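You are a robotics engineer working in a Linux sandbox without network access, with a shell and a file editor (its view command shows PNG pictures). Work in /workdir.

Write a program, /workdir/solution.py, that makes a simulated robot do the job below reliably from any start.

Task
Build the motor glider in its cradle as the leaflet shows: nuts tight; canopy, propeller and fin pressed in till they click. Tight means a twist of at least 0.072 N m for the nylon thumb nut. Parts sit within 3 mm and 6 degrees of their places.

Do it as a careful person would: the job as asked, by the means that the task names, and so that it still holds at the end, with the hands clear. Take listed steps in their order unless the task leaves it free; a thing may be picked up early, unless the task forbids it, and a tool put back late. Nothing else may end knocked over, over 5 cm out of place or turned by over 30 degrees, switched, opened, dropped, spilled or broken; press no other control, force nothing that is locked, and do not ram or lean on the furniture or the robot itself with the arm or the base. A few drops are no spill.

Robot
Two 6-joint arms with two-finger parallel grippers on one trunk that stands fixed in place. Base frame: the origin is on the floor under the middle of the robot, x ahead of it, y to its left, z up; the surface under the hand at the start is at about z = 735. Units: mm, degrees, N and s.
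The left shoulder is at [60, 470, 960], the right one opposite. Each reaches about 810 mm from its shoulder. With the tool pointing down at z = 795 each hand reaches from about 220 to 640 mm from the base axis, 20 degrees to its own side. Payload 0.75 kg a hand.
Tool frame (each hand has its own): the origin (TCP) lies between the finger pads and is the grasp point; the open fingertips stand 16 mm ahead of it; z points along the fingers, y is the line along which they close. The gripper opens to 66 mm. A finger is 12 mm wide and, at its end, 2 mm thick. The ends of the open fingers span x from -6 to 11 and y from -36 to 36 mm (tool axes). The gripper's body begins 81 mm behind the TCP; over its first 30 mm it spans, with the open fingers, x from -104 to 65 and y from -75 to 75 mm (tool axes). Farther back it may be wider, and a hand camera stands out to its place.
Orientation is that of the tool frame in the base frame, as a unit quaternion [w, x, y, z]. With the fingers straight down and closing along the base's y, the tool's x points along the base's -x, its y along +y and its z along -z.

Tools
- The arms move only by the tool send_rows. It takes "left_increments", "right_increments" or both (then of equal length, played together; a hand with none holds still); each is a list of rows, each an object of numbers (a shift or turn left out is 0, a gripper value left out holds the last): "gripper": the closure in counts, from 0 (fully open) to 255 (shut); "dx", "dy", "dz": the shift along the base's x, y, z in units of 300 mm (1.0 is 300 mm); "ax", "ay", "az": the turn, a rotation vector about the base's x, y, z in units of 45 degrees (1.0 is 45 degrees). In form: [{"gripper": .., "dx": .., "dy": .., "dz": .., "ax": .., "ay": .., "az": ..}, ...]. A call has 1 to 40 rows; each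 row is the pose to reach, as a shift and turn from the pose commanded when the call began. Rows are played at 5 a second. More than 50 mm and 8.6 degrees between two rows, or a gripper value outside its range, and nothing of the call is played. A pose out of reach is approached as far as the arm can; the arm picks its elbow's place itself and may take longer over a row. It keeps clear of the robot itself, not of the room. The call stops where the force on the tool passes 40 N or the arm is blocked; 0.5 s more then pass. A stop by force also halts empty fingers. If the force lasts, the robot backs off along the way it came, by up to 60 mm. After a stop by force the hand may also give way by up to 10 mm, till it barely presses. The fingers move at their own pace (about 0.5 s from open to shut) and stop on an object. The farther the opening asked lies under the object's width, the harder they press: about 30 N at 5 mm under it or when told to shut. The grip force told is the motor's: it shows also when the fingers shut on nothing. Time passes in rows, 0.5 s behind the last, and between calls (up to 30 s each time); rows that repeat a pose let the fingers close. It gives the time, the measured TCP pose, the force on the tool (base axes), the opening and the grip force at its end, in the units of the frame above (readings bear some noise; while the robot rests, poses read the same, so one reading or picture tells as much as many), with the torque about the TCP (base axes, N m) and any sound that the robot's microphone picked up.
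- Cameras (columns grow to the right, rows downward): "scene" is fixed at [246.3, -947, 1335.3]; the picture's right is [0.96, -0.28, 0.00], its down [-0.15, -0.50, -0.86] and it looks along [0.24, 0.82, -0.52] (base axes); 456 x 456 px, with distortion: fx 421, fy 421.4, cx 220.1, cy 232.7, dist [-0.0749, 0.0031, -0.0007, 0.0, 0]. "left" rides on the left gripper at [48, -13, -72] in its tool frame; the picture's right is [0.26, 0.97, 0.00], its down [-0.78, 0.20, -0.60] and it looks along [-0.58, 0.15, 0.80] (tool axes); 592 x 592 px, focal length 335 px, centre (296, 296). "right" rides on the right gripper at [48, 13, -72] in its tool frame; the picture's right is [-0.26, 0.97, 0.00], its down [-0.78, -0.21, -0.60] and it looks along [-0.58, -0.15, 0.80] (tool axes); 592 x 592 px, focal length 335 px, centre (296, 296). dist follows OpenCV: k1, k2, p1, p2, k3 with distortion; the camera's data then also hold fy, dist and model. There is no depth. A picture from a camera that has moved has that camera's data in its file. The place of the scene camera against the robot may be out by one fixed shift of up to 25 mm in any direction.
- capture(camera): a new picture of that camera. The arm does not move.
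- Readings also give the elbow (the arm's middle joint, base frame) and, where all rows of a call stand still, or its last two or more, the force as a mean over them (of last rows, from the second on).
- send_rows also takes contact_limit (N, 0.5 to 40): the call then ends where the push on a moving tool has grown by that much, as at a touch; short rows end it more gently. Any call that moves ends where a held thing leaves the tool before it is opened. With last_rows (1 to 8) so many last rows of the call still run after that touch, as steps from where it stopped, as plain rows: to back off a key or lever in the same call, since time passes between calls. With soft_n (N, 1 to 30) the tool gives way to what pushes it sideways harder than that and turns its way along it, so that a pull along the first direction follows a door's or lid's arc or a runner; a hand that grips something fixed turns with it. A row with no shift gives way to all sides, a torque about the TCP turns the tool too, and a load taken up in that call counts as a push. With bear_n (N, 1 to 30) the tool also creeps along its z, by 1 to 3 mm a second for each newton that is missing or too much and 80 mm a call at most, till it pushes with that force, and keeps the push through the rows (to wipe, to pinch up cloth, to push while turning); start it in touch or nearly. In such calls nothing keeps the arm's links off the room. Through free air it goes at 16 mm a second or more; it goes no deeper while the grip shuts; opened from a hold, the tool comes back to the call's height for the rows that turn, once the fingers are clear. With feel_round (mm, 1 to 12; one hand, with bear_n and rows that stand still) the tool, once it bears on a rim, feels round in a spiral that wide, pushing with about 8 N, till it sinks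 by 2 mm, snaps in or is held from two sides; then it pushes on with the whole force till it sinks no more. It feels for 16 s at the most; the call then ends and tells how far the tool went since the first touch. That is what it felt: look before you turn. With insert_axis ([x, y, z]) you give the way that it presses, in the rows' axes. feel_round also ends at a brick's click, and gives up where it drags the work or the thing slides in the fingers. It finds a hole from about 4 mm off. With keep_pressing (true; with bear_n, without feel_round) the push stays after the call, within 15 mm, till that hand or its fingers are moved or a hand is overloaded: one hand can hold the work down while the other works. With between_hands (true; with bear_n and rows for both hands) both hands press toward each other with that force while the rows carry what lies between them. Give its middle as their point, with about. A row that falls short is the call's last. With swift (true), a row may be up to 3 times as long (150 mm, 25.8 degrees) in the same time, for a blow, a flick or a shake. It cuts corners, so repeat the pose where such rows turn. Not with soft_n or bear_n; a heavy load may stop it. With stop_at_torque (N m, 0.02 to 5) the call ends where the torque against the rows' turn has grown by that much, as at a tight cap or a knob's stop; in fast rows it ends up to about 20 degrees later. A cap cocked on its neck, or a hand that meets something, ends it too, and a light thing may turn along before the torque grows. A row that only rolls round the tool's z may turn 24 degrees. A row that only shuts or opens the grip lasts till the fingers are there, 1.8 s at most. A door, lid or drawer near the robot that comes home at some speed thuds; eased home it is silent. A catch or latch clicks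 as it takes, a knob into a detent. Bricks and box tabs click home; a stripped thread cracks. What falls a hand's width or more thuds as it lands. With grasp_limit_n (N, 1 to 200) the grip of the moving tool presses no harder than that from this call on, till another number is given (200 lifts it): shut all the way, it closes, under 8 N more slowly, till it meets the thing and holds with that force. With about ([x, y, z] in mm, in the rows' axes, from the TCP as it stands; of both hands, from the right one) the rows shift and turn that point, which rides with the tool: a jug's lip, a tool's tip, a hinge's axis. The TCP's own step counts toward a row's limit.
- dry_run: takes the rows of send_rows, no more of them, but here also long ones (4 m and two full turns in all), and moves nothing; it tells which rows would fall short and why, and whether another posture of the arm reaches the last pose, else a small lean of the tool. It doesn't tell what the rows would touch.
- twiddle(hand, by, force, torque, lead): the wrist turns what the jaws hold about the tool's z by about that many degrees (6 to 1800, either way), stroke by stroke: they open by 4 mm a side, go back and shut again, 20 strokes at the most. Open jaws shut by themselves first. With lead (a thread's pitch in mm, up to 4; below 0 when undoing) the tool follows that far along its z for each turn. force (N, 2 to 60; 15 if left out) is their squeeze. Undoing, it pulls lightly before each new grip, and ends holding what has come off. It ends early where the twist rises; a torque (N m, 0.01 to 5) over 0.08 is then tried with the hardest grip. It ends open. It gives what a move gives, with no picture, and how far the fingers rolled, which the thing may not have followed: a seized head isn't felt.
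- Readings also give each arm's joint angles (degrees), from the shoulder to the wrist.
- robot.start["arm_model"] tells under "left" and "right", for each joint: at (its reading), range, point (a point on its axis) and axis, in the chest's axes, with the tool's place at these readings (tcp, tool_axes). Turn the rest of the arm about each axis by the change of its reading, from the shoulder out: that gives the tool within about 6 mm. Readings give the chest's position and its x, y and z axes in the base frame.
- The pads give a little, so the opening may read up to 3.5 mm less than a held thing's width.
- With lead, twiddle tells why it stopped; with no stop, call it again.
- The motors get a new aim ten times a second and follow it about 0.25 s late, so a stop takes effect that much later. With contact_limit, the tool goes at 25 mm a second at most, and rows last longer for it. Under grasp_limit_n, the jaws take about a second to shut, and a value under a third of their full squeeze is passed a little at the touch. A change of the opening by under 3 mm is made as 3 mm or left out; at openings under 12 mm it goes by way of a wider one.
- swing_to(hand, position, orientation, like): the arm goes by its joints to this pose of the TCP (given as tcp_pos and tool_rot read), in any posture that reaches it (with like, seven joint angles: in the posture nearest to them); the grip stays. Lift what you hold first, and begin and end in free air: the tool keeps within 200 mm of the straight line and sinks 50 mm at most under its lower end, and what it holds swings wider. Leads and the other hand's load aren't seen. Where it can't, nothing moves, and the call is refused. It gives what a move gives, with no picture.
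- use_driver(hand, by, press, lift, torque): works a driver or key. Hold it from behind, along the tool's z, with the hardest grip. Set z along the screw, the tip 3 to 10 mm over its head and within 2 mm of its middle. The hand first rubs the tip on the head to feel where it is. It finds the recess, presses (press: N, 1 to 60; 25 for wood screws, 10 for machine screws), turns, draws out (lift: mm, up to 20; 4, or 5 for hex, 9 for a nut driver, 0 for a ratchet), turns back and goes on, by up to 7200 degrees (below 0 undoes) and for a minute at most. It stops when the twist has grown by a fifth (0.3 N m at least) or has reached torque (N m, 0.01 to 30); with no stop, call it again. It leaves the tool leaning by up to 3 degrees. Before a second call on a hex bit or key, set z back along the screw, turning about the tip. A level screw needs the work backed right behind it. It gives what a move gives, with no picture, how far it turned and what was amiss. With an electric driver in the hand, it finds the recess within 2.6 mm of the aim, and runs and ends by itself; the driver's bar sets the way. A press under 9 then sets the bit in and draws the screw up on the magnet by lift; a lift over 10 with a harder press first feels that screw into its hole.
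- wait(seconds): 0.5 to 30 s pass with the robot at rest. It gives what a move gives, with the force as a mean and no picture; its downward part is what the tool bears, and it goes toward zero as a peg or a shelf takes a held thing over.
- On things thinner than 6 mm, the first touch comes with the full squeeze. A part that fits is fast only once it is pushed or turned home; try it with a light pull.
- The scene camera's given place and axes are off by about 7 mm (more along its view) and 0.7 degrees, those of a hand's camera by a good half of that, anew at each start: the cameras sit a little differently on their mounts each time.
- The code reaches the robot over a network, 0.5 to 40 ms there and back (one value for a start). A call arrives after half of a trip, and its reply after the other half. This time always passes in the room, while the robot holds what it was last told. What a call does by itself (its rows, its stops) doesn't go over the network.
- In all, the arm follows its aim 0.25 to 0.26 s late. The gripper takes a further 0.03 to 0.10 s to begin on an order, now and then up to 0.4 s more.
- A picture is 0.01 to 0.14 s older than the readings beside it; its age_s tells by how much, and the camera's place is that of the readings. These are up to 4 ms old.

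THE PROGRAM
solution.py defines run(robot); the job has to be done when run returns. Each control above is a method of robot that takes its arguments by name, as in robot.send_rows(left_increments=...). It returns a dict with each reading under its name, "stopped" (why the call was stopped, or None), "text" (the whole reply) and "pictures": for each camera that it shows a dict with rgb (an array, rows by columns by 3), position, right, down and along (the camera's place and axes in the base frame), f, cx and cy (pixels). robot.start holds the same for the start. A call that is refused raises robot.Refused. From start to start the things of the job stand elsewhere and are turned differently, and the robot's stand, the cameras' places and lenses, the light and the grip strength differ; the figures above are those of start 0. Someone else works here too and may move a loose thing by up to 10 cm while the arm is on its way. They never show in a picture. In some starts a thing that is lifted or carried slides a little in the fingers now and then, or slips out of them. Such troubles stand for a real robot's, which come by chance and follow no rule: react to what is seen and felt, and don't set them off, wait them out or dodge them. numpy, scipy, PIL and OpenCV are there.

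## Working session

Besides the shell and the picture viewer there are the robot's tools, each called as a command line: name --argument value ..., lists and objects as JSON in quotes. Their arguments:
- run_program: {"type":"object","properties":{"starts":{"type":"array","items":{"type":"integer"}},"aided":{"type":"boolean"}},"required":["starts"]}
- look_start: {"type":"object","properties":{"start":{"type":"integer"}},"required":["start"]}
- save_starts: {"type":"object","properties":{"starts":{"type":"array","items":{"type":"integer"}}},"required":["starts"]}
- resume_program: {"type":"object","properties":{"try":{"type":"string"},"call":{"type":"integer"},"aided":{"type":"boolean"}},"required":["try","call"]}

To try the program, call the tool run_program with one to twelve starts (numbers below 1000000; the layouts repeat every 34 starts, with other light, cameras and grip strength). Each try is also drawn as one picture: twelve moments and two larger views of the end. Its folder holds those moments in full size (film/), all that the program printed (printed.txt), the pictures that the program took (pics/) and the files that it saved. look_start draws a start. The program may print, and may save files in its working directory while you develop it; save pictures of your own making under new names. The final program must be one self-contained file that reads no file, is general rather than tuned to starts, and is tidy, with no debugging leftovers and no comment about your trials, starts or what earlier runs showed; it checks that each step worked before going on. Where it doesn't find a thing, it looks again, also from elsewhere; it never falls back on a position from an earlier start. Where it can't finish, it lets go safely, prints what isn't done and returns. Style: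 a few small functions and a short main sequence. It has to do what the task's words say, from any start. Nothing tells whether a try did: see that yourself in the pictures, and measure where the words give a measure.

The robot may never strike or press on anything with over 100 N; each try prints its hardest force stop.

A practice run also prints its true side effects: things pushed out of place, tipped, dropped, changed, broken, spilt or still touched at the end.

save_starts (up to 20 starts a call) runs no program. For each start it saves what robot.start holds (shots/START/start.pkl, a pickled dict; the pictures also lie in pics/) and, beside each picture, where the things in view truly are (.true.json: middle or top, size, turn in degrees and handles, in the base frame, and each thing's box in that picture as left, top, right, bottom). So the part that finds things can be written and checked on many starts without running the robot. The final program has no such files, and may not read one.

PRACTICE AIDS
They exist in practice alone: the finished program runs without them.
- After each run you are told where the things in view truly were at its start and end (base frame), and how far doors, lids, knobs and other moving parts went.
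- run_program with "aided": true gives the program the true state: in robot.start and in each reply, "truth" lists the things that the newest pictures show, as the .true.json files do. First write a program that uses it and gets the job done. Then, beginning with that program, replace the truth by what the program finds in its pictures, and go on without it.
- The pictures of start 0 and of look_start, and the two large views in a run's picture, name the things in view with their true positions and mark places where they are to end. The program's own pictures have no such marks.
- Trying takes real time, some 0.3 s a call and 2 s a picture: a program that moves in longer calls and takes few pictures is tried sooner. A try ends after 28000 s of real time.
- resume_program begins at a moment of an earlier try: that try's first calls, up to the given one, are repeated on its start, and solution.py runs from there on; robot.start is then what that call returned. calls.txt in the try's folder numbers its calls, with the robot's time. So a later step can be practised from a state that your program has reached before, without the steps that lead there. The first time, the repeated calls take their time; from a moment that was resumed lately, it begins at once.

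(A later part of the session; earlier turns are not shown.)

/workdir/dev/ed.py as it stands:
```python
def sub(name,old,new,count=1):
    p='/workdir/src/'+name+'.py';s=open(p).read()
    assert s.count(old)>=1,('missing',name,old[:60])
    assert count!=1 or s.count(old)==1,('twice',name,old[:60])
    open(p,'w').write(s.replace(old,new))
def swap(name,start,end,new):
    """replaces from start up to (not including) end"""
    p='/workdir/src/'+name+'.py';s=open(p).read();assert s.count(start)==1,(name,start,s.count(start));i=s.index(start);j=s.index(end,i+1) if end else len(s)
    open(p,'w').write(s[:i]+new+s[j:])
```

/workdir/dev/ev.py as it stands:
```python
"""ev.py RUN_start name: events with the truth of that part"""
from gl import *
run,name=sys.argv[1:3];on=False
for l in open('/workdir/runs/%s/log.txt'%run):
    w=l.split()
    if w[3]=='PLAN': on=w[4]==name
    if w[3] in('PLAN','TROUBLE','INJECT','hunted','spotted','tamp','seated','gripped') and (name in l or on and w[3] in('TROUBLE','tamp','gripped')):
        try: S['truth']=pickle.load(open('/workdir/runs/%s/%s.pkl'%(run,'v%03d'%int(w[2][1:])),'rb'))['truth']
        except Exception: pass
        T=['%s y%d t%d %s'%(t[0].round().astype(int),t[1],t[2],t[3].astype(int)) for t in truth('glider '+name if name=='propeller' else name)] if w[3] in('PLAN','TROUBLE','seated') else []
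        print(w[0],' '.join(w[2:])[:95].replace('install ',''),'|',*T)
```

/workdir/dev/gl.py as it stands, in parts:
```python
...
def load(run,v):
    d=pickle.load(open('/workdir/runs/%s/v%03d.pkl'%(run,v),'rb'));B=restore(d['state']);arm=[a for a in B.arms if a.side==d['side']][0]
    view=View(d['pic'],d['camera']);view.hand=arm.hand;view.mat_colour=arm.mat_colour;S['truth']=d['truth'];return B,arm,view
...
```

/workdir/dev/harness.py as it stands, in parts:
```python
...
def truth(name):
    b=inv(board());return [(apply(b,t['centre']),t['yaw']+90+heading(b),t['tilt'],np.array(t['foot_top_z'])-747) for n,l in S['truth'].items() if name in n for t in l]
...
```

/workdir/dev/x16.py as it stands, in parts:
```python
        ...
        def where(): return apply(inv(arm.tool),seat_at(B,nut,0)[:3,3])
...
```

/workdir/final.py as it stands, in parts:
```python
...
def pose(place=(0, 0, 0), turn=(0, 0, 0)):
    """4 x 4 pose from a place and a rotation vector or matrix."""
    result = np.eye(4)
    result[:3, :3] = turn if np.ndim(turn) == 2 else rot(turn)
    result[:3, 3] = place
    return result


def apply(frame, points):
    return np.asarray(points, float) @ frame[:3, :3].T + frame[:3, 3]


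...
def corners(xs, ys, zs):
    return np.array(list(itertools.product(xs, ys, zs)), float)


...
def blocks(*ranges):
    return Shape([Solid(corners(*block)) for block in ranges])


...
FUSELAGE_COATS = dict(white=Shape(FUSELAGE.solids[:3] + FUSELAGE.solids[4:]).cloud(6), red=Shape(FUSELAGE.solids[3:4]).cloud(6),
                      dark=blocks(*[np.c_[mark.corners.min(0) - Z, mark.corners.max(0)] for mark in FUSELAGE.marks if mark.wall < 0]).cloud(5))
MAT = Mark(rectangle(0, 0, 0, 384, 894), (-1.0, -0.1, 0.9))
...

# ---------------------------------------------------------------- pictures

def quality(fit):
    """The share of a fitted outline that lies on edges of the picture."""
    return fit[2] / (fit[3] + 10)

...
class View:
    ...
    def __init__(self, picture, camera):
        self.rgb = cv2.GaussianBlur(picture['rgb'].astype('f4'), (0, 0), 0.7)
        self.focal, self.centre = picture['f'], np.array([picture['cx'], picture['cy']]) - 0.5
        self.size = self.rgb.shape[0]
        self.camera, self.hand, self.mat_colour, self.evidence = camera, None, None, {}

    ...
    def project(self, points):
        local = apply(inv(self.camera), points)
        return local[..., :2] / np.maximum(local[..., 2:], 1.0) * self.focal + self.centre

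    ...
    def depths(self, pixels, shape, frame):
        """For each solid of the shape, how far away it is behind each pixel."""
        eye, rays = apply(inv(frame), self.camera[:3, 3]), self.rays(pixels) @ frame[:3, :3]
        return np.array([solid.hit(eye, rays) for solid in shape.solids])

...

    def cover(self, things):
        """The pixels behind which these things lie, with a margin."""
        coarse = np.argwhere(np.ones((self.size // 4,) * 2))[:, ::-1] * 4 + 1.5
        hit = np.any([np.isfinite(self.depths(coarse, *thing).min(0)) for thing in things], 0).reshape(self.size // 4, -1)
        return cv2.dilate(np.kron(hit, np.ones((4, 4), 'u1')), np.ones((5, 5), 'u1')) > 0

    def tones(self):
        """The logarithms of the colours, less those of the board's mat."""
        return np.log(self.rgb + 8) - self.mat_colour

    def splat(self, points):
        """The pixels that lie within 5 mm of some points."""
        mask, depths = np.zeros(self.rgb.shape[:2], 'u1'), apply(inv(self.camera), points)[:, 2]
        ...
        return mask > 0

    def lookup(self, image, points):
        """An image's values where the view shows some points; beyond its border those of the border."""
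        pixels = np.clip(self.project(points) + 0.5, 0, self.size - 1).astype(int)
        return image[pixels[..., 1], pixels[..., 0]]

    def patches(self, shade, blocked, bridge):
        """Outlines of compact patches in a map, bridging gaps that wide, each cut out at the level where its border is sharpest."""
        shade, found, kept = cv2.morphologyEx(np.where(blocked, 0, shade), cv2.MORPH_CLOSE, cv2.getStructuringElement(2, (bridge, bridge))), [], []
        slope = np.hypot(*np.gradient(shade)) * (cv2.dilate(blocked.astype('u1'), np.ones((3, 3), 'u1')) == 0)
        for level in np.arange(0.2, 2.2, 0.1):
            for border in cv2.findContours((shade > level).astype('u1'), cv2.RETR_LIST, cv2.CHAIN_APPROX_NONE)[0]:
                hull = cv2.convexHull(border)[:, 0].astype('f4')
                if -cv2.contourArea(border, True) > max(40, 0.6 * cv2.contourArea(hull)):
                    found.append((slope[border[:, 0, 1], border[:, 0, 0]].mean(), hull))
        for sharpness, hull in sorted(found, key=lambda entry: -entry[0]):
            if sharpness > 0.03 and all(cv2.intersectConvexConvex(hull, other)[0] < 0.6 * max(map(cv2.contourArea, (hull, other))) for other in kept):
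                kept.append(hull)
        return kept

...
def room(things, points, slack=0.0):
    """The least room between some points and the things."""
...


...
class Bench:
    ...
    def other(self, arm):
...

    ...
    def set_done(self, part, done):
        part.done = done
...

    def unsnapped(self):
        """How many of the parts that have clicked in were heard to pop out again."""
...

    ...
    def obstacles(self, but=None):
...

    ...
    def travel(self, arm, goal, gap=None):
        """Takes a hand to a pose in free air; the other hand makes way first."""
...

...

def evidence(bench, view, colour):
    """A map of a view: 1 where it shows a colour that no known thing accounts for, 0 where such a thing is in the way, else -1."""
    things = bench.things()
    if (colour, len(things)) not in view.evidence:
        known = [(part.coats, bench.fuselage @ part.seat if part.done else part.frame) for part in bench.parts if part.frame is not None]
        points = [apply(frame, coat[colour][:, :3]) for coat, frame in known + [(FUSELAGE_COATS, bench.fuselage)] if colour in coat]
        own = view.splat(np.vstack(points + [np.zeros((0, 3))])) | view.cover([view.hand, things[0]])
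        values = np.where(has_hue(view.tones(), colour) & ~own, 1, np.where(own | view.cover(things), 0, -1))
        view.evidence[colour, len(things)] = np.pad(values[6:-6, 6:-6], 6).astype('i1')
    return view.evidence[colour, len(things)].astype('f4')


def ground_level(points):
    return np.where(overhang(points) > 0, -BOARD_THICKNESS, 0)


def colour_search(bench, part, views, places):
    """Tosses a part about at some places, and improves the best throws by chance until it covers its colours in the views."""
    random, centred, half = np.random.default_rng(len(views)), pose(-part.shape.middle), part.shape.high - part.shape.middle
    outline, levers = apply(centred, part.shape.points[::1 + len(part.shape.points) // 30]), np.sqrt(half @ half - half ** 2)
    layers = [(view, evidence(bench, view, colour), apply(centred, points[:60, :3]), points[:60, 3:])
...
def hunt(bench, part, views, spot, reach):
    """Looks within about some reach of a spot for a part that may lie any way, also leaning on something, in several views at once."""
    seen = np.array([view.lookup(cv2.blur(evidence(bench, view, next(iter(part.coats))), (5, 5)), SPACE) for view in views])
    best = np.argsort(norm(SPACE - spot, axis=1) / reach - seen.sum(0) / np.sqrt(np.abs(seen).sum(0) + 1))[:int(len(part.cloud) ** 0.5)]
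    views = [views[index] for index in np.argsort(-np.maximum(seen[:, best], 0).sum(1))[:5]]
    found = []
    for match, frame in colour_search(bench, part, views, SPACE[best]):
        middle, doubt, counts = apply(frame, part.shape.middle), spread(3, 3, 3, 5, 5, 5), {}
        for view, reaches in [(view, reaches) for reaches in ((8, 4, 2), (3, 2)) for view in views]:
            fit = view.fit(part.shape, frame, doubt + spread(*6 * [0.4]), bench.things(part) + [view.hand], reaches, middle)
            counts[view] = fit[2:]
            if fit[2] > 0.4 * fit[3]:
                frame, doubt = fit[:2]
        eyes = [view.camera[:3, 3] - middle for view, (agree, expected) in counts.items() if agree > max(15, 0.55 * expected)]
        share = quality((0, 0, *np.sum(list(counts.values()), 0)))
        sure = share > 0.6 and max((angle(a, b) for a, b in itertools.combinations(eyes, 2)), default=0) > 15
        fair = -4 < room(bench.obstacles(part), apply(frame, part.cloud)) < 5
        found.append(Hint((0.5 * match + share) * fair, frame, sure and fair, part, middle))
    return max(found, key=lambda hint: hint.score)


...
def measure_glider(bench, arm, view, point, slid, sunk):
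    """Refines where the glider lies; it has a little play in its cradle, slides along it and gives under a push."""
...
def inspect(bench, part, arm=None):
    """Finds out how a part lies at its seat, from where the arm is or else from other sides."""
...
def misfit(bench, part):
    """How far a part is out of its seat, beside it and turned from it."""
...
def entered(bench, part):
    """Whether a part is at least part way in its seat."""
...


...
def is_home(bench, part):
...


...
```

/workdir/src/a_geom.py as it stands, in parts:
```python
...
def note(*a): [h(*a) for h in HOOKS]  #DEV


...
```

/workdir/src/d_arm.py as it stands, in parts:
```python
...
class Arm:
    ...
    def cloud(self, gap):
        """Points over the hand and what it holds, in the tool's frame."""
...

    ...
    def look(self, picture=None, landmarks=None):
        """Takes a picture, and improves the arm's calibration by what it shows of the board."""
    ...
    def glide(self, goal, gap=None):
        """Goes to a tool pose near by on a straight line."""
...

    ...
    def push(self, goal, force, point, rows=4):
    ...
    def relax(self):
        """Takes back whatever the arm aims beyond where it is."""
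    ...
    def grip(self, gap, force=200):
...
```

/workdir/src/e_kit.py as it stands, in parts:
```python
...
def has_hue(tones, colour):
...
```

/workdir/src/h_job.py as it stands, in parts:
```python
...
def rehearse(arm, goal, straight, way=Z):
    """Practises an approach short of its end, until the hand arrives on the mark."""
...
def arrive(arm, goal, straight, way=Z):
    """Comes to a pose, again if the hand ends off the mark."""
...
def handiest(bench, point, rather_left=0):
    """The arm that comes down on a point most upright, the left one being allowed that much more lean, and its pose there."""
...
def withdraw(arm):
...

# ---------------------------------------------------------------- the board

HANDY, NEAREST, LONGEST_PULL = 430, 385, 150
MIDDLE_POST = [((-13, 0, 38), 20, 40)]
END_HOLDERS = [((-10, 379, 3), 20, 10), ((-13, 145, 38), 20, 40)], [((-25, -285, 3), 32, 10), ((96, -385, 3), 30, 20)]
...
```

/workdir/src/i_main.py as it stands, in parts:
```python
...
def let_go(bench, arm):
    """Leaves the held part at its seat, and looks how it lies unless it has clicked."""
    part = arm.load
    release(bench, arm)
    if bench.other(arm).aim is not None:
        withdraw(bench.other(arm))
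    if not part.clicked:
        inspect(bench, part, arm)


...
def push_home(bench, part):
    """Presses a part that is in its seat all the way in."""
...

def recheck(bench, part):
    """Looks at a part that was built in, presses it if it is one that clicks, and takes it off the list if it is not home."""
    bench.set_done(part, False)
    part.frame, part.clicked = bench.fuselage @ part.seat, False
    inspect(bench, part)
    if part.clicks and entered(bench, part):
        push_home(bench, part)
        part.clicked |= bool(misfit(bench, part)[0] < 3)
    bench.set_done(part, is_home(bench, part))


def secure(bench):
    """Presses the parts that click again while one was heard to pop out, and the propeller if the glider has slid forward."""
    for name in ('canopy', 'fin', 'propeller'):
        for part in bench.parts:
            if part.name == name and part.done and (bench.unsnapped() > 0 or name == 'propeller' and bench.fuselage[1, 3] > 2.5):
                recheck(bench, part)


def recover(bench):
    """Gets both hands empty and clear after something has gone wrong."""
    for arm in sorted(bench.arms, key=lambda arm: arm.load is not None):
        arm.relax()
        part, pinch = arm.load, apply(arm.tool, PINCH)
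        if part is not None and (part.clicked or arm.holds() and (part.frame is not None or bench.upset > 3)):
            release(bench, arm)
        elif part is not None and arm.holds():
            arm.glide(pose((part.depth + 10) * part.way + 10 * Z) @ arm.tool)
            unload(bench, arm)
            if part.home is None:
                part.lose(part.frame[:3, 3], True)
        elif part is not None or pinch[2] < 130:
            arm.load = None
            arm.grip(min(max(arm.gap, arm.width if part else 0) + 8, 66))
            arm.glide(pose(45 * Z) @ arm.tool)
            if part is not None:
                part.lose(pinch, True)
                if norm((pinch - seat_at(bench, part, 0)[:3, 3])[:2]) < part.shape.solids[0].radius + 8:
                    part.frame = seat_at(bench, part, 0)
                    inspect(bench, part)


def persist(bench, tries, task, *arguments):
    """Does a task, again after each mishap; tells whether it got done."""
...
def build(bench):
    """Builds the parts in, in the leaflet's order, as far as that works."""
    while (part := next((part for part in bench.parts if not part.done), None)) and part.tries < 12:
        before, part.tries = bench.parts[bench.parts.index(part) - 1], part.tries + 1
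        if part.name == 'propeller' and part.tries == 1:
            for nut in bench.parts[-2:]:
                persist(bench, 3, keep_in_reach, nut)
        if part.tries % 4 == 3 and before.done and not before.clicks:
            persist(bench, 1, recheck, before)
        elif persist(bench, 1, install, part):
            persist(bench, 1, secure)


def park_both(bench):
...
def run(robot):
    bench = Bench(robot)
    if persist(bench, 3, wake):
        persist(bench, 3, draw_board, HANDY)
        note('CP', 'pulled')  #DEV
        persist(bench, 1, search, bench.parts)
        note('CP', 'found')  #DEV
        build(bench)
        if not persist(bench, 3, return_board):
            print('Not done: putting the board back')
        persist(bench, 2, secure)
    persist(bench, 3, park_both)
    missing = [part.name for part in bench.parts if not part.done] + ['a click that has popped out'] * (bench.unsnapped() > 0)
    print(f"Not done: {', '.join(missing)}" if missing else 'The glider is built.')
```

```bash
cd /workdir; for f in runs/04[6-8]*/log.txt runs/05*/log.txt; do grep -q "'pop" $f && (echo -n "$(echo $f | cut -d/ -f2) "; grep -E "heard|PLAN (canopy|fin|prop|tail|wing)|tamp 4|straddle|stroke " $f | sed -E "s/.*heard': '(.*)'.*/<\1>/; s/.*PLAN (...).*/\1/; s/.* tamp .*/T/; s/.*straddle.*/N/; s/.*stroke .*/B/" | uniq | tr '\n' ' '; echo); done | cut -c1-200; W=150 dev/seg 051_start207 280 296;  W=150 dev/seg 051_start212 526 534
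```

```text
046_start174 B can <snap> pro <snap> tai <pop> <snap> fin B 
046_start176 can <snap> B pro <snap> tai fin <snap> win <pop> <snap> 
046_start178 B can <snap> pro <snap> tai fin <snap> win <pop> <snap> <pop> B 
046_start179 B T can <snap> pro <snap> tai <pop> tai fin <snap> win <pop> <snap> B 
046_start180 B can <snap> B pro <snap> tai <pop> <snap> fin <snap> win <pop> B 
048_start188 B T can <snap> pro <snap> tai fin <snap> win <pop> T <snap> B 
048_start189 B T can <snap> pro <snap> tai <pop> T <snap> fin <snap> win 
048_start190 B can <snap> pro <snap> tai fin <snap> win <pop> T <snap> B 
048_start191 B can <snap> pro <snap> tai fin <snap> win <pop> T <snap> B 
048_start193 B can <snap> pro <snap> tai fin <snap> win <pop> 
048_start196 B can <snap> pro <snap> tai fin <snap> win <pop> T <snap> B 
048_start198 B can <snap> pro <snap> tai <pop> T <snap> fin <snap> win <pop> 
051_start207 B can <snap> pro <snap> tai <pop, pop> <snap> tai <pop> tai fin win T win T win T win T win N 
051_start209 B can <snap> pro <snap> tai <pop> T <snap> fin <snap> win N B 
051_start212 B T can <snap> pro <snap> tai fin <snap> win <pop, pop> <snap> N 
051_start213 B can <snap> pro <snap> tai <pop> T <snap> fin <pop> <snap> <pop> win N B 
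280 v81 load tailplane [(329, 337)] [-0.34 -0.41 1.86 -0.57 -0.29 -0.13]
280 v81 lift [0. 0. 0.] 19
283 v82 load tailplane [(299, 334)] [-0.1 0.04 -0.17 -0.26 -0.22 -0.17]
283 v82 glider [(4, 127)] [ 0.28 -0.84 0.01 0. -0.06 -0.05]
283 v82 offset 39.47 [ 0.12 44.34 0. ] [ 0.14 -0.16 0.24]
286 v83 load tailplane [(318, 335)] [ 0.03 -0.06 -0.06 -0.02 -0.3 0. ]
286 v83 glider [(1, 34)] [ 0.19 -0.77 0.02 0. -0.04 -0.02]
286 v83 offset 13.06 [ 0.4 -0.06 0. ] [ 0.17 -0.4 -0.39]
286 v83 CHECKPOINT over6 286
287 v83 !!  {'heard': 'pop, pop'}
287 v83 poise 8.00 [-1.29 0.65 0. ] [-3.6 -2.6 7.2]
288 v83 !!  {'heard': 'snap'}
288 v83 poise 11.32 [-0.89 6.16 0. ] [-5.7 -1.2 18.5]
289 v83 poise 4.49 [-3.22 0.53 0. ] [-8. -2.5 18.8]
290 v83 poise 4.59 [-1.04 0.39 0. ] [-8.7 -3.1 19.8]
291 v83 poise 4.71 [-0.02 0.04 0. ] [-7.2 -2.8 18.7]
294 v84 glider [(1, 22)] [-0.28 -0.74 -0.02 -0. 0.07 0.03]
294 v84 seated tailplane (39, 333) (313, 352) [ 0.38 -0.9 11.38 -2.6 -0.1 0.14]
294 v84 TROUBLE install the tailplane does not sit right
296 v84 PLAN tailplane right 6 True 2.61 0.08 [ 15.22 -176.74 64.02]
526 v140 measure wing [(116, 149), (116, 150)] [-0.14 0.16 0.08 -0.49 0.31 0.01]
527 v140 arrived [-0.14 1.21 1.44 0.2 -0.28 -0.04] [-1.9 2.4 2. ]
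528 v140 arrived [ 0.45 -0.21 -1.12 -0.15 0.29 0.09] [ 1.7 -0.1 1.4]
530 v140 gripped 0.00 0.00 32 [-2.63 3.35 -6.61] [-4.3 2.3 -0.2]
530 v140 TROUBLE install the wing was missed
531 v140 !!  {'heard': 'pop, pop'}
532 v140 !!  {'heard': 'snap'}
532 v140 PLAN nut left 54 True 0.02 0.58 [15.48 48.99 91.34]
534 v141 measure nut [(43, 43)] [-0.02 -0.04 0.01 -0. 0. -0.21]
```

```bash
cd /workdir/dev; cat > e2.py <<'EOF'
from ed import *
swap('i_main','def recheck(','def recover(','''def recheck(bench, part):
    """Looks at a part that was built in, presses it if it is one that clicks, and takes it off the list if it is not home."""
    bench.set_done(part, False)
    part.frame, part.clicked = bench.fuselage @ part.seat, False
    try:
        inspect(bench, part)
        if part.clicks and entered(bench, part):
            push_home(bench, part)
    finally:
        part.clicked |= bool(part.clicks and entered(bench, part) and misfit(bench, part)[0] < 3)
        bench.set_done(part, is_home(bench, part))


def secure(bench, slack):
    """Presses the parts that click again while one was heard to pop out, and draws the glider back if it has slid that far."""
    for name in ('canopy', 'fin', 'propeller'):
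        for part in bench.parts:
            if part.name == name and part.done and bench.unsnapped() > 0:
                recheck(bench, part)
    if bench.fuselage[1, 3] > slack:
        slide_back(bench)


''')
sub('i_main','''        elif persist(bench, 1, install, part):
            persist(bench, 1, secure)
''','''        else:
            persist(bench, 1, install, part)
        persist(bench, 1, secure, 7)
''')
sub('i_main','persist(bench, 2, secure)','persist(bench, 2, secure, 2)')
sub('i_main','''        withdraw(bench.other(arm))
    if not part.clicked:''','''        withdraw(bench.other(arm))
        bench.fuselage = FUSELAGE_HOME
    if not part.clicked:''')
sub('h_job','''

# ---------------------------------------------------------------- the board
''','''

def slide_back(bench):
    """Draws the glider back against the stop behind its tail, by its front stud."""
    stud = np.array([0, STUDS[0], 94.5])
    arm, tool = handiest(bench, apply(bench.fuselage, stud))
    bench.travel(arm, pose(30 * Z) @ tool, 30)
    measure_glider(bench, arm, arm.look(), apply(tool, PINCH), 3, 0.3)
    point, slid = apply(bench.fuselage, stud), bench.fuselage[1, 3]
    if slid > 1.5:
        tool = pose(point - apply(tool, PINCH)) @ tool
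        rehearse(arm, pose(14 * Z) @ tool, 12)
        arrive(arm, tool, 14)
        arm.grip(0, 8)
        arm.push(pose(-slid * Y) @ arm.tool, -2 * Y, point, 8)
        arm.relax()
        arm.grip(30)
        arm.glide(pose(35 * Z) @ arm.tool)
        bench.fuselage = FUSELAGE_HOME
        measure_glider(bench, arm, arm.look(), point, 6, 0.3)
        note('slid back', slid, bench.fuselage[:3, 3])  #DEV


# ---------------------------------------------------------------- the board
''')
EOF
python e2.py; cat gl.py sv.py hu.py
```

```text
import sys,time;from harness import *
from i_main import *
a_geom.HOOKS[:]=[]
def load(run,v):
    d=pickle.load(open('/workdir/runs/%s/v%03d.pkl'%(run,v),'rb'));B=restore(d['state']);arm=[a for a in B.arms if a.side==d['side']][0]
    view=View(d['pic'],d['camera']);view.hand=arm.hand;view.mat_colour=arm.mat_colour;S['truth']=d['truth'];return B,arm,view
if __name__=='__main__':
  for v in map(int,sys.argv[2:]):
    B,arm,view=load(sys.argv[1],v);others=[t for t in screens(B,arm) if t[0] is not B.glider];point=seat_at(B,arm.load,10)[:3,3] if arm.load else apply(arm.tool,PINCH)
    print(v,arm.side,B.fuselage[:3,3],truth('fusel')[0][0]);t=time.time()
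    for y in range(0,33,4):
        f=view.fit(B.glider,moved(FUSELAGE_HOME,y*Y),spread(.7,2,2,.5,.7,.2),others,(10,5,3,2),point);print('  ',y,f[2:],between(FUSELAGE_HOME,f[0],point)[:3],end='')
    print('\n',time.time()-t)
"""sv.py run v1 v2 ...: draws logged views with the model edges (state of the next view's dump if it exists)"""
from dv import *
from harness import restore
from h_job import *
def rd(r): return sorted(glob.glob(f'/workdir/runs/{r}*'))[0]
def load(r,i):
    d=pickle.load(open(rd(r)+'/v%03d.pkl'%i,'rb'));B=restore(d['state']);arm=B.arms[d['side']=='right'];return B,arm,View(d['pic'],d['camera']),d
if __name__=='__main__':
    ims=[];A=sys.argv[2:];size=int(A.pop(0)[1:]) if A[0][0]=='s' else 592
    for a in A:
        i,*f=a.split(':');B,arm,v,d=load(sys.argv[1],int(i));items=[(FUSELAGE,FUSELAGE_HOME if 'h' in f else B.fuselage),arm.hand]+[((squashed(arm),arm.tool@arm.hold) if p is arm.load else (p.shape,p.frame)) for p in B.parts if p.frame is not None]
        box=None
        for z in f:
            if z.isdigit(): w=int(z);c=v.project(apply(arm.tool,PINCH+(0,0,8)));x0,y0=np.clip(c-w/2,0,592-w).astype(int);box=(x0,y0,w,w)
        ims.append(lab(draw(v,[] if 'n' in f else items,box=box or (0,0,592,592),size=size,gam=.8),a))
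    n=min(len(ims),max(1,1500//size));ims+=[0*ims[0]]*(-len(ims)%n)
    cv2.imwrite('/workdir/pics/m.png',np.vstack([np.hstack(ims[i:i+n]) for i in range(0,len(ims),n)]))
from gl import *
def test(run,name,v0,counts,spot=None,verbose=False):
    for n in counts:
        L=[load(run,v) for v in range(v0,v0+n)];B,arm,_=L[-1];part=[p for p in B.parts if p.name==name and not p.done][0];part.frame=None
        a_geom.HOOKS[:]=[lambda *a:print('     ',*map(fmt,a[2:]))] if verbose else []
        t=time.time();h=hunt(B,part,[l[2] for l in L],*((np.r_[spot,8],15) if spot else (np.zeros(3) if part.lost_at is None else part.lost_at,400)));dt=time.time()-t;a_geom.HOOKS[:]=[]
        P=apply(h.frame,part.shape.points);T=min(truth(name),key=lambda t:norm(t[0]-h.spot))
        print(run,name,n,'%.2f'%h.score,h.sure,'mid',apply(h.frame,part.shape.middle).round(),'z %.0f %.0f'%(P[:,2].min(),P[:,2].max()),'tilt %.0f'%angle(h.frame[:3,2],Z),'| T',T[0].round(),T[3],T[2],'%.1fs'%dt)
if __name__=='__main__':
    for a in sys.argv[1:]:
        run,name,v0,c,*r=a.split(':');test(run,name,int(v0),list(map(int,c.split(','))),list(map(float,r[0].split(','))) if r and r[0] else None,len(r)>1)
```

```bash
cd /workdir/dev; cat so.py; python so.py 2>&1 | tail -40 | cut -c1-170
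```

```text
import sys,glob,re,pickle,numpy as np
tot=0;starts=0
for f in sorted(sum([glob.glob('/workdir/runs/%s_*/log.txt'%r) for r in sys.argv[1:]],[])):
    name=None;held=None;last='';picks=0;ev=[]
    for l in open(f):
        w=l.split()
        if w[3]=='PLAN': name=w[4]
        if w[3]=='gripped': held=int(w[1][:-1]);picks+=1
        if w[3] in('seated','PLAN','CHECKPOINT') and 'over' not in l: held=None
        if w[3]=='TROUBLE':
            if held is not None and ('left the tool' in l or 'slipped' in l): ev.append('%s@%ds(%s,%s)'%(name,int(w[1][:-1])-held,last,w[2]))
            held=None
        if w[3] not in('look','!!','load','glider','TROUBLE'): last=w[3]
    tot+=picks;starts+=1
    if ev: print(f.split('/')[-2],picks,*ev)
print(starts,tot)
0 0
```

```bash
cd /workdir/dev; python so.py 040 041 042 043 044 045 046 047 048 049 050 051 | cut -c1-170; cd ..; for d in runs/04[68]_* ; do echo -n "$(basename $d | cut -d_ -f2): "; grep -h "TROUBLE" $d/log.txt | cut -d' ' -f6- | cut -c1-45 | sort | uniq -c | sort -rn | head -3 | tr -s ' ' | tr '\n' ';' ; echo; done | cut -c1-170
```

```text
042_start34 1 tailplane@5s(gripped,v10)
042_start37 1 wing@25s(push,v18)
042_start57 1 tailplane@1s(gripped,v10)
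042_start59 1 wing@36s(push,v19)
043_start37 1 wing@2s(gripped,v14)
043_start42 1 wing@2s(gripped,v14)
043_start43 1 wing@2s(gripped,v14)
043_start59 1 wing@1s(gripped,v15)
044_start42 2 nut@11s(rehearsed,v24)
046_start171 20 propeller@18s(offset,v78)
046_start174 13 receiver@3s(gripped,v45) fin@5s(gripped,v123)
046_start175 3 servo@10s(gripped,v64)
048_start193 13 wing@19s(offset,v131)
048_start194 13 battery@2s(lift,v22)
048_start195 12 tailplane@15s(rehearsed,v87)
048_start197 10 tailplane@15s(rehearsed,v109)
051_start205 18 battery@3s(lift,v35) nut@7s(INJECT,v81) tailplane@11s(INJECT,v94) fin@6s(INJECT,v108)
051_start207 22 propeller@18s(INJECT,v61) tailplane@16s(INJECT,v74) nut@12s(INJECT,v189)
051_start208 18 receiver@12s(INJECT,v37) tailplane@23s(INJECT,v124) fin@4s(INJECT,v140)
051_start209 17 canopy@3s(INJECT,v77) propeller@15s(INJECT,v89) tailplane@20s(INJECT,v102)
051_start211 15 receiver@15s(INJECT,v33) propeller@21s(INJECT,v170) tailplane@18s(INJECT,v183) wing@16s(INJECT,v203) nut@13s(lift,v221)
051_start212 21 servo@16s(INJECT,v48) propeller@20s(INJECT,v85) tailplane@19s(INJECT,v104) wing@15s(INJECT,v127)
051_start213 18 servo@10s(INJECT,v41) propeller@19s(INJECT,v67) tailplane@12s(INJECT,v78) wing@7s(INJECT,v114)
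051_start215 21 propeller@18s(INJECT,v168) propeller@32s(push,v196) tailplane@9s(INJECT,v241) fin@13s(INJECT,v268)
116 530
start171:  4 the tailplane does not sit right; 2 the tailplane was missed; 1 the tailplane sits badly in the fingers;
start172:  5 the servo cannot be reached; 2 the servo is not where it was; 1 the hand does not get there;
start173:  10 the servo was missed; 6 not found: canopy; 1 the servo does not sit right;
start174:  4 the fin cannot be reached; 3 not found: fin; 2 the servo was missed;
start175:  6 not found: servo; 2 the battery is not where it was; 1 the servo is not seen in its seat;
start176:  7 not found: wing; 1 the wing is not seen in its seat; 1 the tailplane was missed;
start177:  8 the servo was missed; 1 the receiver is not where it was;
start178:  2 the servo does not sit right; 2 the nut is not seen in its seat; 1 the nut does not sit right;
start179:  2 the tailplane does not sit right; 1 the receiver is not where it was; 1 stopped in row 1 (left hand): the force on th;
start180:  10 the nut cannot be reached; 1 the tailplane does not sit right; 1 the servo was missed;
start181:  1 the tailplane was missed; 1 the tailplane does not sit right; 1 the board is not found;
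start182:  2 stopped in row 9 (left hand): the force on th; 2 not found: receiver; 1 the receiver sits badly in the fingers;
start188:  1 the nut does not get tight;
start189:  6 not found: canopy;
start190:  1 the receiver does not go in;
start191:  1 the nut is not on its stud;
start192:  5 the receiver was missed; 2 the receiver is not seen in its seat; 1 the receiver is not where it was;
start193:  7 not found: wing; 2 the receiver does not sit right; 1 the wing is not seen in its seat;
start194:  1 stopped in row 5 (left hand): the held thing ;
start195:  1 the nut does not get tight; 1 stopped in row 13 (right hand): the held thin;
start196:  1 the nut does not get tight; 1 the hand does not get there;
start197:  7 not found: tailplane; 2 the servo is not where it was; 1 the tailplane is not seen in its seat;
start198:  12 stopped in row 9 (right hand): the force on t; 3 stopped in row 8 (right hand): the force on t; 1 the nut is not on its stud;
start204:  2 the nut needs another grip;
```

```bash
cd /workdir/dev; python ev.py 051_start208 receiver | head -12 | cut -c1-150; python ev.py 051_start211 receiver | head -8 | cut -c1-150; cat > zv.py <<'EOF'
"""zv.py name size run:v ...: zoom on the true place of a part"""
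from gl import *
name,size,w=sys.argv[1],int(sys.argv[2]),int(sys.argv[3]);ims=[]
for a in sys.argv[4:]:
    run,*vs=a.split(':')
    for v in vs:
        B,arm,view=load(run,int(v));p=[p for p in B.parts if p.name==name and not p.done][0]
        T=truth(name);c=view.project(max(T,key=lambda t:t[2])[0]);x0,y0=np.clip(c-w/2,0,592-w).astype(int)
        im=cv2.resize((255*(view.rgb[y0:y0+w,x0:x0+w,::-1]/255)**.7).astype('u1'),(size,size),interpolation=cv2.INTER_CUBIC);cv2.putText(im,run[-3:]+' v'+v,(3,14),0,.5,(0,0,255),1);ims.append(im)
n=min(len(ims),1500//size);ims+=[0*ims[0]]*(-len(ims)%n)
cv2.imwrite('/workdir/pics/m.png',np.vstack([np.hstack(ims[i:i+n]) for i in range(0,len(ims),n)]))
EOF
python zv.py receiver 240 110 051_start208:38:39:40:41:42:43 051_start211:34:35:36:37:38:39
```

```text
59 v24 spotted receiver 1.25 [106.61 448.95 9.99] [ 0. -0. 1.] |
86 v33 PLAN receiver left 23 True 0.00 0.02 [14.61 96.48 54.29] | [105 448  10] y2 t0 [ 0 20]
95 v35 gripped 12.90 28.40 14 [-0.23 -0.65 -0.4 ] [-1.8 0.2 1.2] |
102 v37 INJECT receiver [ 17.78 102.51 105.74] 0.00 |
102 v37 TROUBLE stopped in row 3: the held thing left the tool | [ 13  98 102] y178 t1 [ 92 113]
106 v38 seated receiver (5, 21) (21, 44) [-1.27 -1.33 9.36 0.8 -4.08 0.06] | [14 97 68] y181 t36 [53 82]
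108 v39 seated receiver (21, 28) (32, 32) [-0.06 0.79 4.18 -0.39 -0.39 -0.47] | [14 97 68] y181 t36 [53 82]
114 v40 tamp 4 [ 0.49 -2.17 3.33] [-1.3 0.7 11.9] |
118 v41 seated receiver (4, 26) (26, 57) [-1.33 -1.83 10.03 2.96 -2.32 0.65] | [15 96 68] y180 t36 [53 82]
120 v42 seated receiver (5, 22) (21, 46) [-1.26 -1.36 9.43 1.87 -2.77 0.55] | [15 96 68] y180 t36 [53 82]
122 v43 seated receiver (21, 28) (28, 28) [ 0.4 -1.24 1.79 -0.37 -0.35 0.08] | [15 96 68] y180 t36 [53 82]
122 v43 TROUBLE the receiver does not sit right | [15 96 68] y180 t36 [53 82]
54 v22 spotted receiver 1.53 [ 62.93 430.4 10. ] [ 0. -0. 1.] |
78 v29 PLAN receiver left 23 True 0.02 0.06 [15.33 95.6 53.88] | [ 61 431  10] y230 t0 [ 0 20]
89 v31 gripped 13.10 24.70 14 [0.08 1.58 1.25] [-0.4 -0.5 0.8] |
96 v33 INJECT receiver [ 12.1 103.57 99.93] 0.00 |
96 v33 TROUBLE stopped in row 3: the held thing left the tool | [ 19  98 102] y1 t4 [ 91 113]
100 v34 seated receiver (6, 22) (28, 45) [-1.43 0.95 9.68 -0.62 3.84 -0.57] | [17 96 68] y0 t50 [56 80]
100 v34 PLAN receiver left 24 True 6.83 5.02 [15.18 95.54 53.96] | [17 96 68] y0 t50 [56 80]
102 v35 TROUBLE the receiver is not where it was | [17 96 68] y0 t50 [56 80]
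```

View /workdir/pics/m.png

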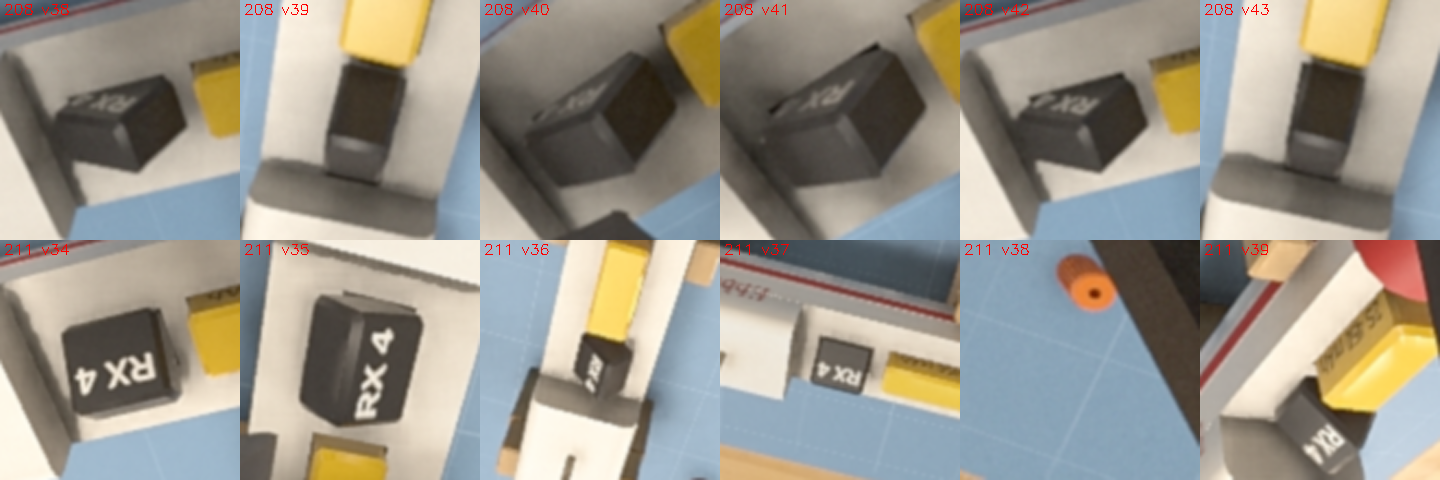

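```bash
cd /workdir/dev; python hu.py 051_start208:receiver:38:2,3 051_start211:receiver:34:2,3 051_start215:canopy:60:2,3,4 048_start189:canopy:11:26:211,432 048_start197:tailplane:112:2,4,8 048_start193:wing:134:2,4 046_start171:propeller:79:3,6 046_start174:fin:124:3,8 | cut -c1-150
cat > e3.py <<'EOF'
from ed import *
swap('c_view','    def cover(self, things):','    def tones(self):','''    def distances(self, things):
        """How far away the nearest of these things is at each pixel, with a margin round them."""
        coarse = np.argwhere(np.ones((self.size // 4,) * 2))[:, ::-1] * 4 + 1.5
        nearest = np.min([self.depths(coarse, *thing).min(0) for thing in things], 0).reshape(self.size // 4, -1)
        return cv2.erode(np.kron(np.minimum(nearest, FAR), np.ones((4, 4))), np.ones((5, 5), 'u1'))

    def cover(self, things):
        return self.distances(things) < FAR

''')
sub('c_view','''# ---------------------------------------------------------------- pictures
''','''# ---------------------------------------------------------------- pictures

FAR = 1e4

''')
swap('c_view','    def lookup(self, image, points):','    def patches(','''    def lookup(self, image, points):
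        """An image's values where the view shows some points, and 0 where the backdrop hides them."""
        columns, rows = np.moveaxis(np.clip(self.project(points) + 0.5, 0, self.size - 1).astype(int), -1, 0)
        return image[rows, columns] * (norm(points - self.camera[:3, 3], axis=-1) < self.backdrop[rows, columns] + 7)

''')
sub('c_view','self.camera, self.hand, self.mat_colour, self.evidence = camera, None, None, {}','self.camera, self.hand, self.mat_colour, self.backdrop, self.evidence = camera, None, None, None, {}')
swap('g_find','def evidence(','def ground_level(','''def evidence(bench, view, colour):
    """A map of a view: 1 where it shows a colour, -1 where it doesn't, and 0 where a known thing would show it anyway."""
    things = bench.things()
    if (colour, len(things)) not in view.evidence:
        known = [(part.coats, bench.fuselage @ part.seat if part.done else part.frame) for part in bench.parts if part.frame is not None]
        points = [apply(frame, coat[colour][:, :3]) for coat, frame in known + [(FUSELAGE_COATS, bench.fuselage)] if colour in coat]
        own = view.splat(np.vstack(points + [np.zeros((0, 3))]))
        shown = np.where(has_hue(view.tones(), colour), ~view.cover(things[:1]), -1)
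        view.evidence[colour, len(things)] = np.pad((shown * ~own)[6:-6, 6:-6], 6).astype('i1')
        view.backdrop = view.distances(things + [view.hand]).astype('f4')
    return view.evidence[colour, len(things)].astype('f4')


def can_lie(bench, part, frame):
    """Whether a part would rest on something at a frame, and not in it; over the deck it may reach into a pocket or cover things."""
    least = -14 if apply(frame, part.shape.middle)[2] > DECK - 3 else -4
    return least < room(bench.obstacles(part), apply(frame, part.cloud)) < 5


''')
sub('g_find','fair = -4 < room(bench.obstacles(part), apply(frame, part.cloud)) < 5','fair = can_lie(bench, part, frame)')
sub('b_model','''dark=blocks(*[np.c_[mark.corners.min(0) - Z, mark.corners.max(0)] for mark in FUSELAGE.marks if mark.wall < 0]).cloud(5))''',
'''dark=blocks(*[np.c_[mark.corners.min(0) + (2.5, 4, -1), mark.corners.max(0) - (2.5, 4, 0)]
                                    for mark in FUSELAGE.marks if mark.wall < 0]).cloud(4))''')
EOF
python e3.py; echo;  python hu.py 051_start208:receiver:38:2,3 051_start211:receiver:34:2,3 051_start215:canopy:60:2,3,4 048_start189:canopy:11:26:211,432 048_start197:tailplane:112:2,4,8 048_start193:wing:134:2,4 046_start171:propeller:79:3,6 046_start174:fin:124:3,8 | cut -c1-150
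```

```text
051_start208 receiver 2 0.00 False mid [18. 74. 71.] z 56 86 tilt 49 | T [14. 97. 68.] [53. 82.] 36 0.6s
051_start208 receiver 3 0.00 False mid [16. 78. 63.] z 53 72 tilt 88 | T [14. 97. 68.] [53. 82.] 36 0.7s
051_start211 receiver 2 0.34 False mid [ 11. 241.  15.] z 0 29 tilt 49 | T [17. 96. 68.] [56. 80.] 50 0.7s
051_start211 receiver 3 0.47 False mid [ 21. 217.  53.] z 42 63 tilt 72 | T [17. 96. 68.] [56. 80.] 50 1.0s
051_start215 canopy 2 0.00 False mid [  4. 133.  46.] z 30 59 tilt 5 | T [  5. 126.  73.] [54. 93.] 15 0.8s
051_start215 canopy 3 0.00 False mid [  0. 131.  33.] z 12 46 tilt 14 | T [  5. 126.  73.] [54. 93.] 15 1.2s
051_start215 canopy 4 0.00 False mid [  1. 156.  38.] z 17 52 tilt 11 | T [  5. 126.  73.] [54. 93.] 15 1.5s
048_start189 canopy 26 1.27 True mid [225. 440.   6.] z -12 20 tilt 16 | T [226. 438.   6.] [-12.  24.] 16 3.1s
048_start197 tailplane 2 1.25 True mid [ -17. -180.   52.] z -0 106 tilt 144 | T [ -16. -180.   52.] [ -3. 107.] 36 1.1s
048_start197 tailplane 4 1.17 True mid [ -17. -181.   52.] z 0 106 tilt 144 | T [ -16. -180.   52.] [ -3. 107.] 36 1.8s
048_start197 tailplane 8 1.26 True mid [ -17. -180.   52.] z 0 106 tilt 36 | T [ -16. -180.   52.] [ -3. 107.] 36 3.0s
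048_start193 wing 2 0.73 False mid [167.  57.  16.] z 4 37 tilt 3 | T [176.  49.  10.] [ 0. 21.] 0 1.2s
048_start193 wing 4 0.93 True mid [176.  49.  11.] z 0 23 tilt 0 | T [176.  49.  10.] [ 0. 21.] 0 2.4s
046_start171 propeller 3 1.18 True mid [ 42. 220.  13.] z 0 26 tilt 169 | T [ 43. 220.  13.] [-10.  36.] 90 1.5s
046_start171 propeller 6 0.59 False mid [ 41. 223.  19.] z -1 38 tilt 62 | T [ 40. 220.  29.] [ 6. 52.] 89 2.8s
046_start174 fin 3 1.61 True mid [  50. -334.    9.] z 1 17 tilt 96 | T [  51. -334.    9.] [ 0. 18.] 96 1.0s
046_start174 fin 8 1.62 True mid [  50. -335.    9.] z 0 17 tilt 96 | T [  51. -334.    9.] [ 0. 18.] 96 1.9s

051_start208 receiver 2 0.30 False mid [ 46. 206.  16.] z 3 29 tilt 77 | T [14. 97. 68.] [53. 82.] 36 0.6s
051_start208 receiver 3 0.48 False mid [10. 82. 68.] z 55 80 tilt 91 | T [14. 97. 68.] [53. 82.] 36 0.9s
051_start211 receiver 2 0.68 False mid [18. 94. 71.] z 58 84 tilt 94 | T [17. 96. 68.] [56. 80.] 50 0.6s
051_start211 receiver 3 0.47 False mid [ 20. 218.  54.] z 42 66 tilt 67 | T [17. 96. 68.] [56. 80.] 50 1.1s
051_start215 canopy 2 0.99 True mid [  7. 126.  74.] z 57 87 tilt 11 | T [  5. 126.  73.] [54. 93.] 15 0.9s
051_start215 canopy 3 0.83 False mid [  8. 128.  75.] z 60 87 tilt 2 | T [  5. 126.  73.] [54. 93.] 15 1.3s
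051_start215 canopy 4 0.85 True mid [  9. 127.  72.] z 56 85 tilt 3 | T [  5. 126.  73.] [54. 93.] 15 1.6s
048_start189 canopy 26 1.27 True mid [225. 440.   6.] z -12 20 tilt 16 | T [226. 438.   6.] [-12.  24.] 16 3.4s
048_start197 tailplane 2 1.24 True mid [ -17. -180.   52.] z -0 106 tilt 144 | T [ -16. -180.   52.] [ -3. 107.] 36 1.2s
048_start197 tailplane 4 1.17 True mid [ -17. -181.   52.] z 0 106 tilt 144 | T [ -16. -180.   52.] [ -3. 107.] 36 2.1s
048_start197 tailplane 8 1.26 True mid [ -17. -180.   52.] z 0 106 tilt 36 | T [ -16. -180.   52.] [ -3. 107.] 36 3.3s
048_start193 wing 2 0.55 False mid [148.  47.  35.] z 13 71 tilt 7 | T [176.  49.  10.] [ 0. 21.] 0 1.4s
048_start193 wing 4 0.92 True mid [176.  49.  11.] z 0 23 tilt 0 | T [176.  49.  10.] [ 0. 21.] 0 2.5s
046_start171 propeller 3 1.19 True mid [ 42. 220.  13.] z 0 26 tilt 169 | T [ 43. 220.  13.] [-10.  36.] 90 1.7s
046_start171 propeller 6 0.61 False mid [ 41. 221.  18.] z -1 40 tilt 57 | T [ 40. 220.  29.] [ 6. 52.] 89 3.0s
046_start174 fin 3 1.61 True mid [  50. -334.    9.] z 1 17 tilt 96 | T [  51. -334.    9.] [ 0. 18.] 96 1.1s
046_start174 fin 8 1.62 True mid [  50. -335.    9.] z 0 17 tilt 96 | T [  51. -334.    9.] [ 0. 18.] 96 2.1s
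```

```bash
cd /workdir/dev; cat > evm.py <<'EOF'
from gl import *
ims=[];col=sys.argv[1];size=int(sys.argv[2])
for a in sys.argv[3:]:
    run,*vs=a.split(':')
    for v in vs:
        B,arm,view=load(run,int(v));p=[p for p in B.parts if not p.done][0];p.frame=None
        e=evidence(B,view,col);im=(255*(view.rgb[...,::-1]/255)**.7);im[e>0]=im[e>0]*.4+(0,150,0);im[e==0]=im[e==0]*.6+(100,0,100)
        ims.append(cv2.resize(im.clip(0,255).astype('u1'),(size,size),interpolation=cv2.INTER_AREA))
cv2.imwrite('/workdir/pics/m.png',np.hstack(ims))
EOF
python evm.py dark 370 051_start208:38:39 051_start211:34:35; sed -i 's/np.r_\[spot,8\],15/np.r_[spot,8][:3],15/' hu.py; python hu.py 051_start208:receiver:38:2,3:15,100,70:v 051_start211:receiver:34:2,3:15,100,70 | cut -c1-150
```

```text
      0.63 0.13 0 True [ 8.78 81.77 67.4 ] [-0.45 0.89 -0.09]
      0.63 0.15 0 True [ 8.89 81.47 67.39] [-0.46 0.88 -0.07]
      0.63 0.24 0 True [13.01 87.14 72.71] [ 0.89 -0.42 -0.17]
      0.63 0.24 0 True [12.41 86.89 72.57] [ 0.91 -0.4 -0.14]
      0.61 0.23 0 True [11.89 86.77 71.66] [ 0.81 -0.56 -0.17]
      0.63 0.19 0 True [12.01 86.86 71.77] [ 0.83 -0.52 -0.22]
051_start208 receiver 2 0.56 False mid [12. 87. 73.] z 61 84 tilt 98 | T [14. 97. 68.] [53. 82.] 36 0.8s
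      0.64 0.19 0 True [ 9.63 81.59 68.07] [-0.54 0.83 -0.11]
      0.64 0.23 0 True [11.37 86.23 71.77] [ 0.92 -0.37 -0.13]
      0.64 0.18 0 True [ 8.53 81.49 67.63] [-0.48 0.87 -0.1 ]
      0.62 0.19 0 True [11.19 86.31 71.21] [ 0.86 -0.48 -0.18]
      0.63 0.20 0 True [11.55 86.08 70.78] [ 0.91 -0.4 -0.09]
      0.61 0.24 0 True [ 9.74 82.24 68.85] [-0.43 0.9 -0.02]
051_start208 receiver 3 0.55 False mid [11. 86. 72.] z 61 83 tilt 98 | T [14. 97. 68.] [53. 82.] 36 1.1s
051_start211 receiver 2 0.73 False mid [18. 97. 62.] z 48 75 tilt 100 | T [17. 96. 68.] [56. 80.] 50 0.8s
051_start211 receiver 3 0.70 False mid [17. 97. 62.] z 50 75 tilt 95 | T [17. 96. 68.] [56. 80.] 50 1.1s
```

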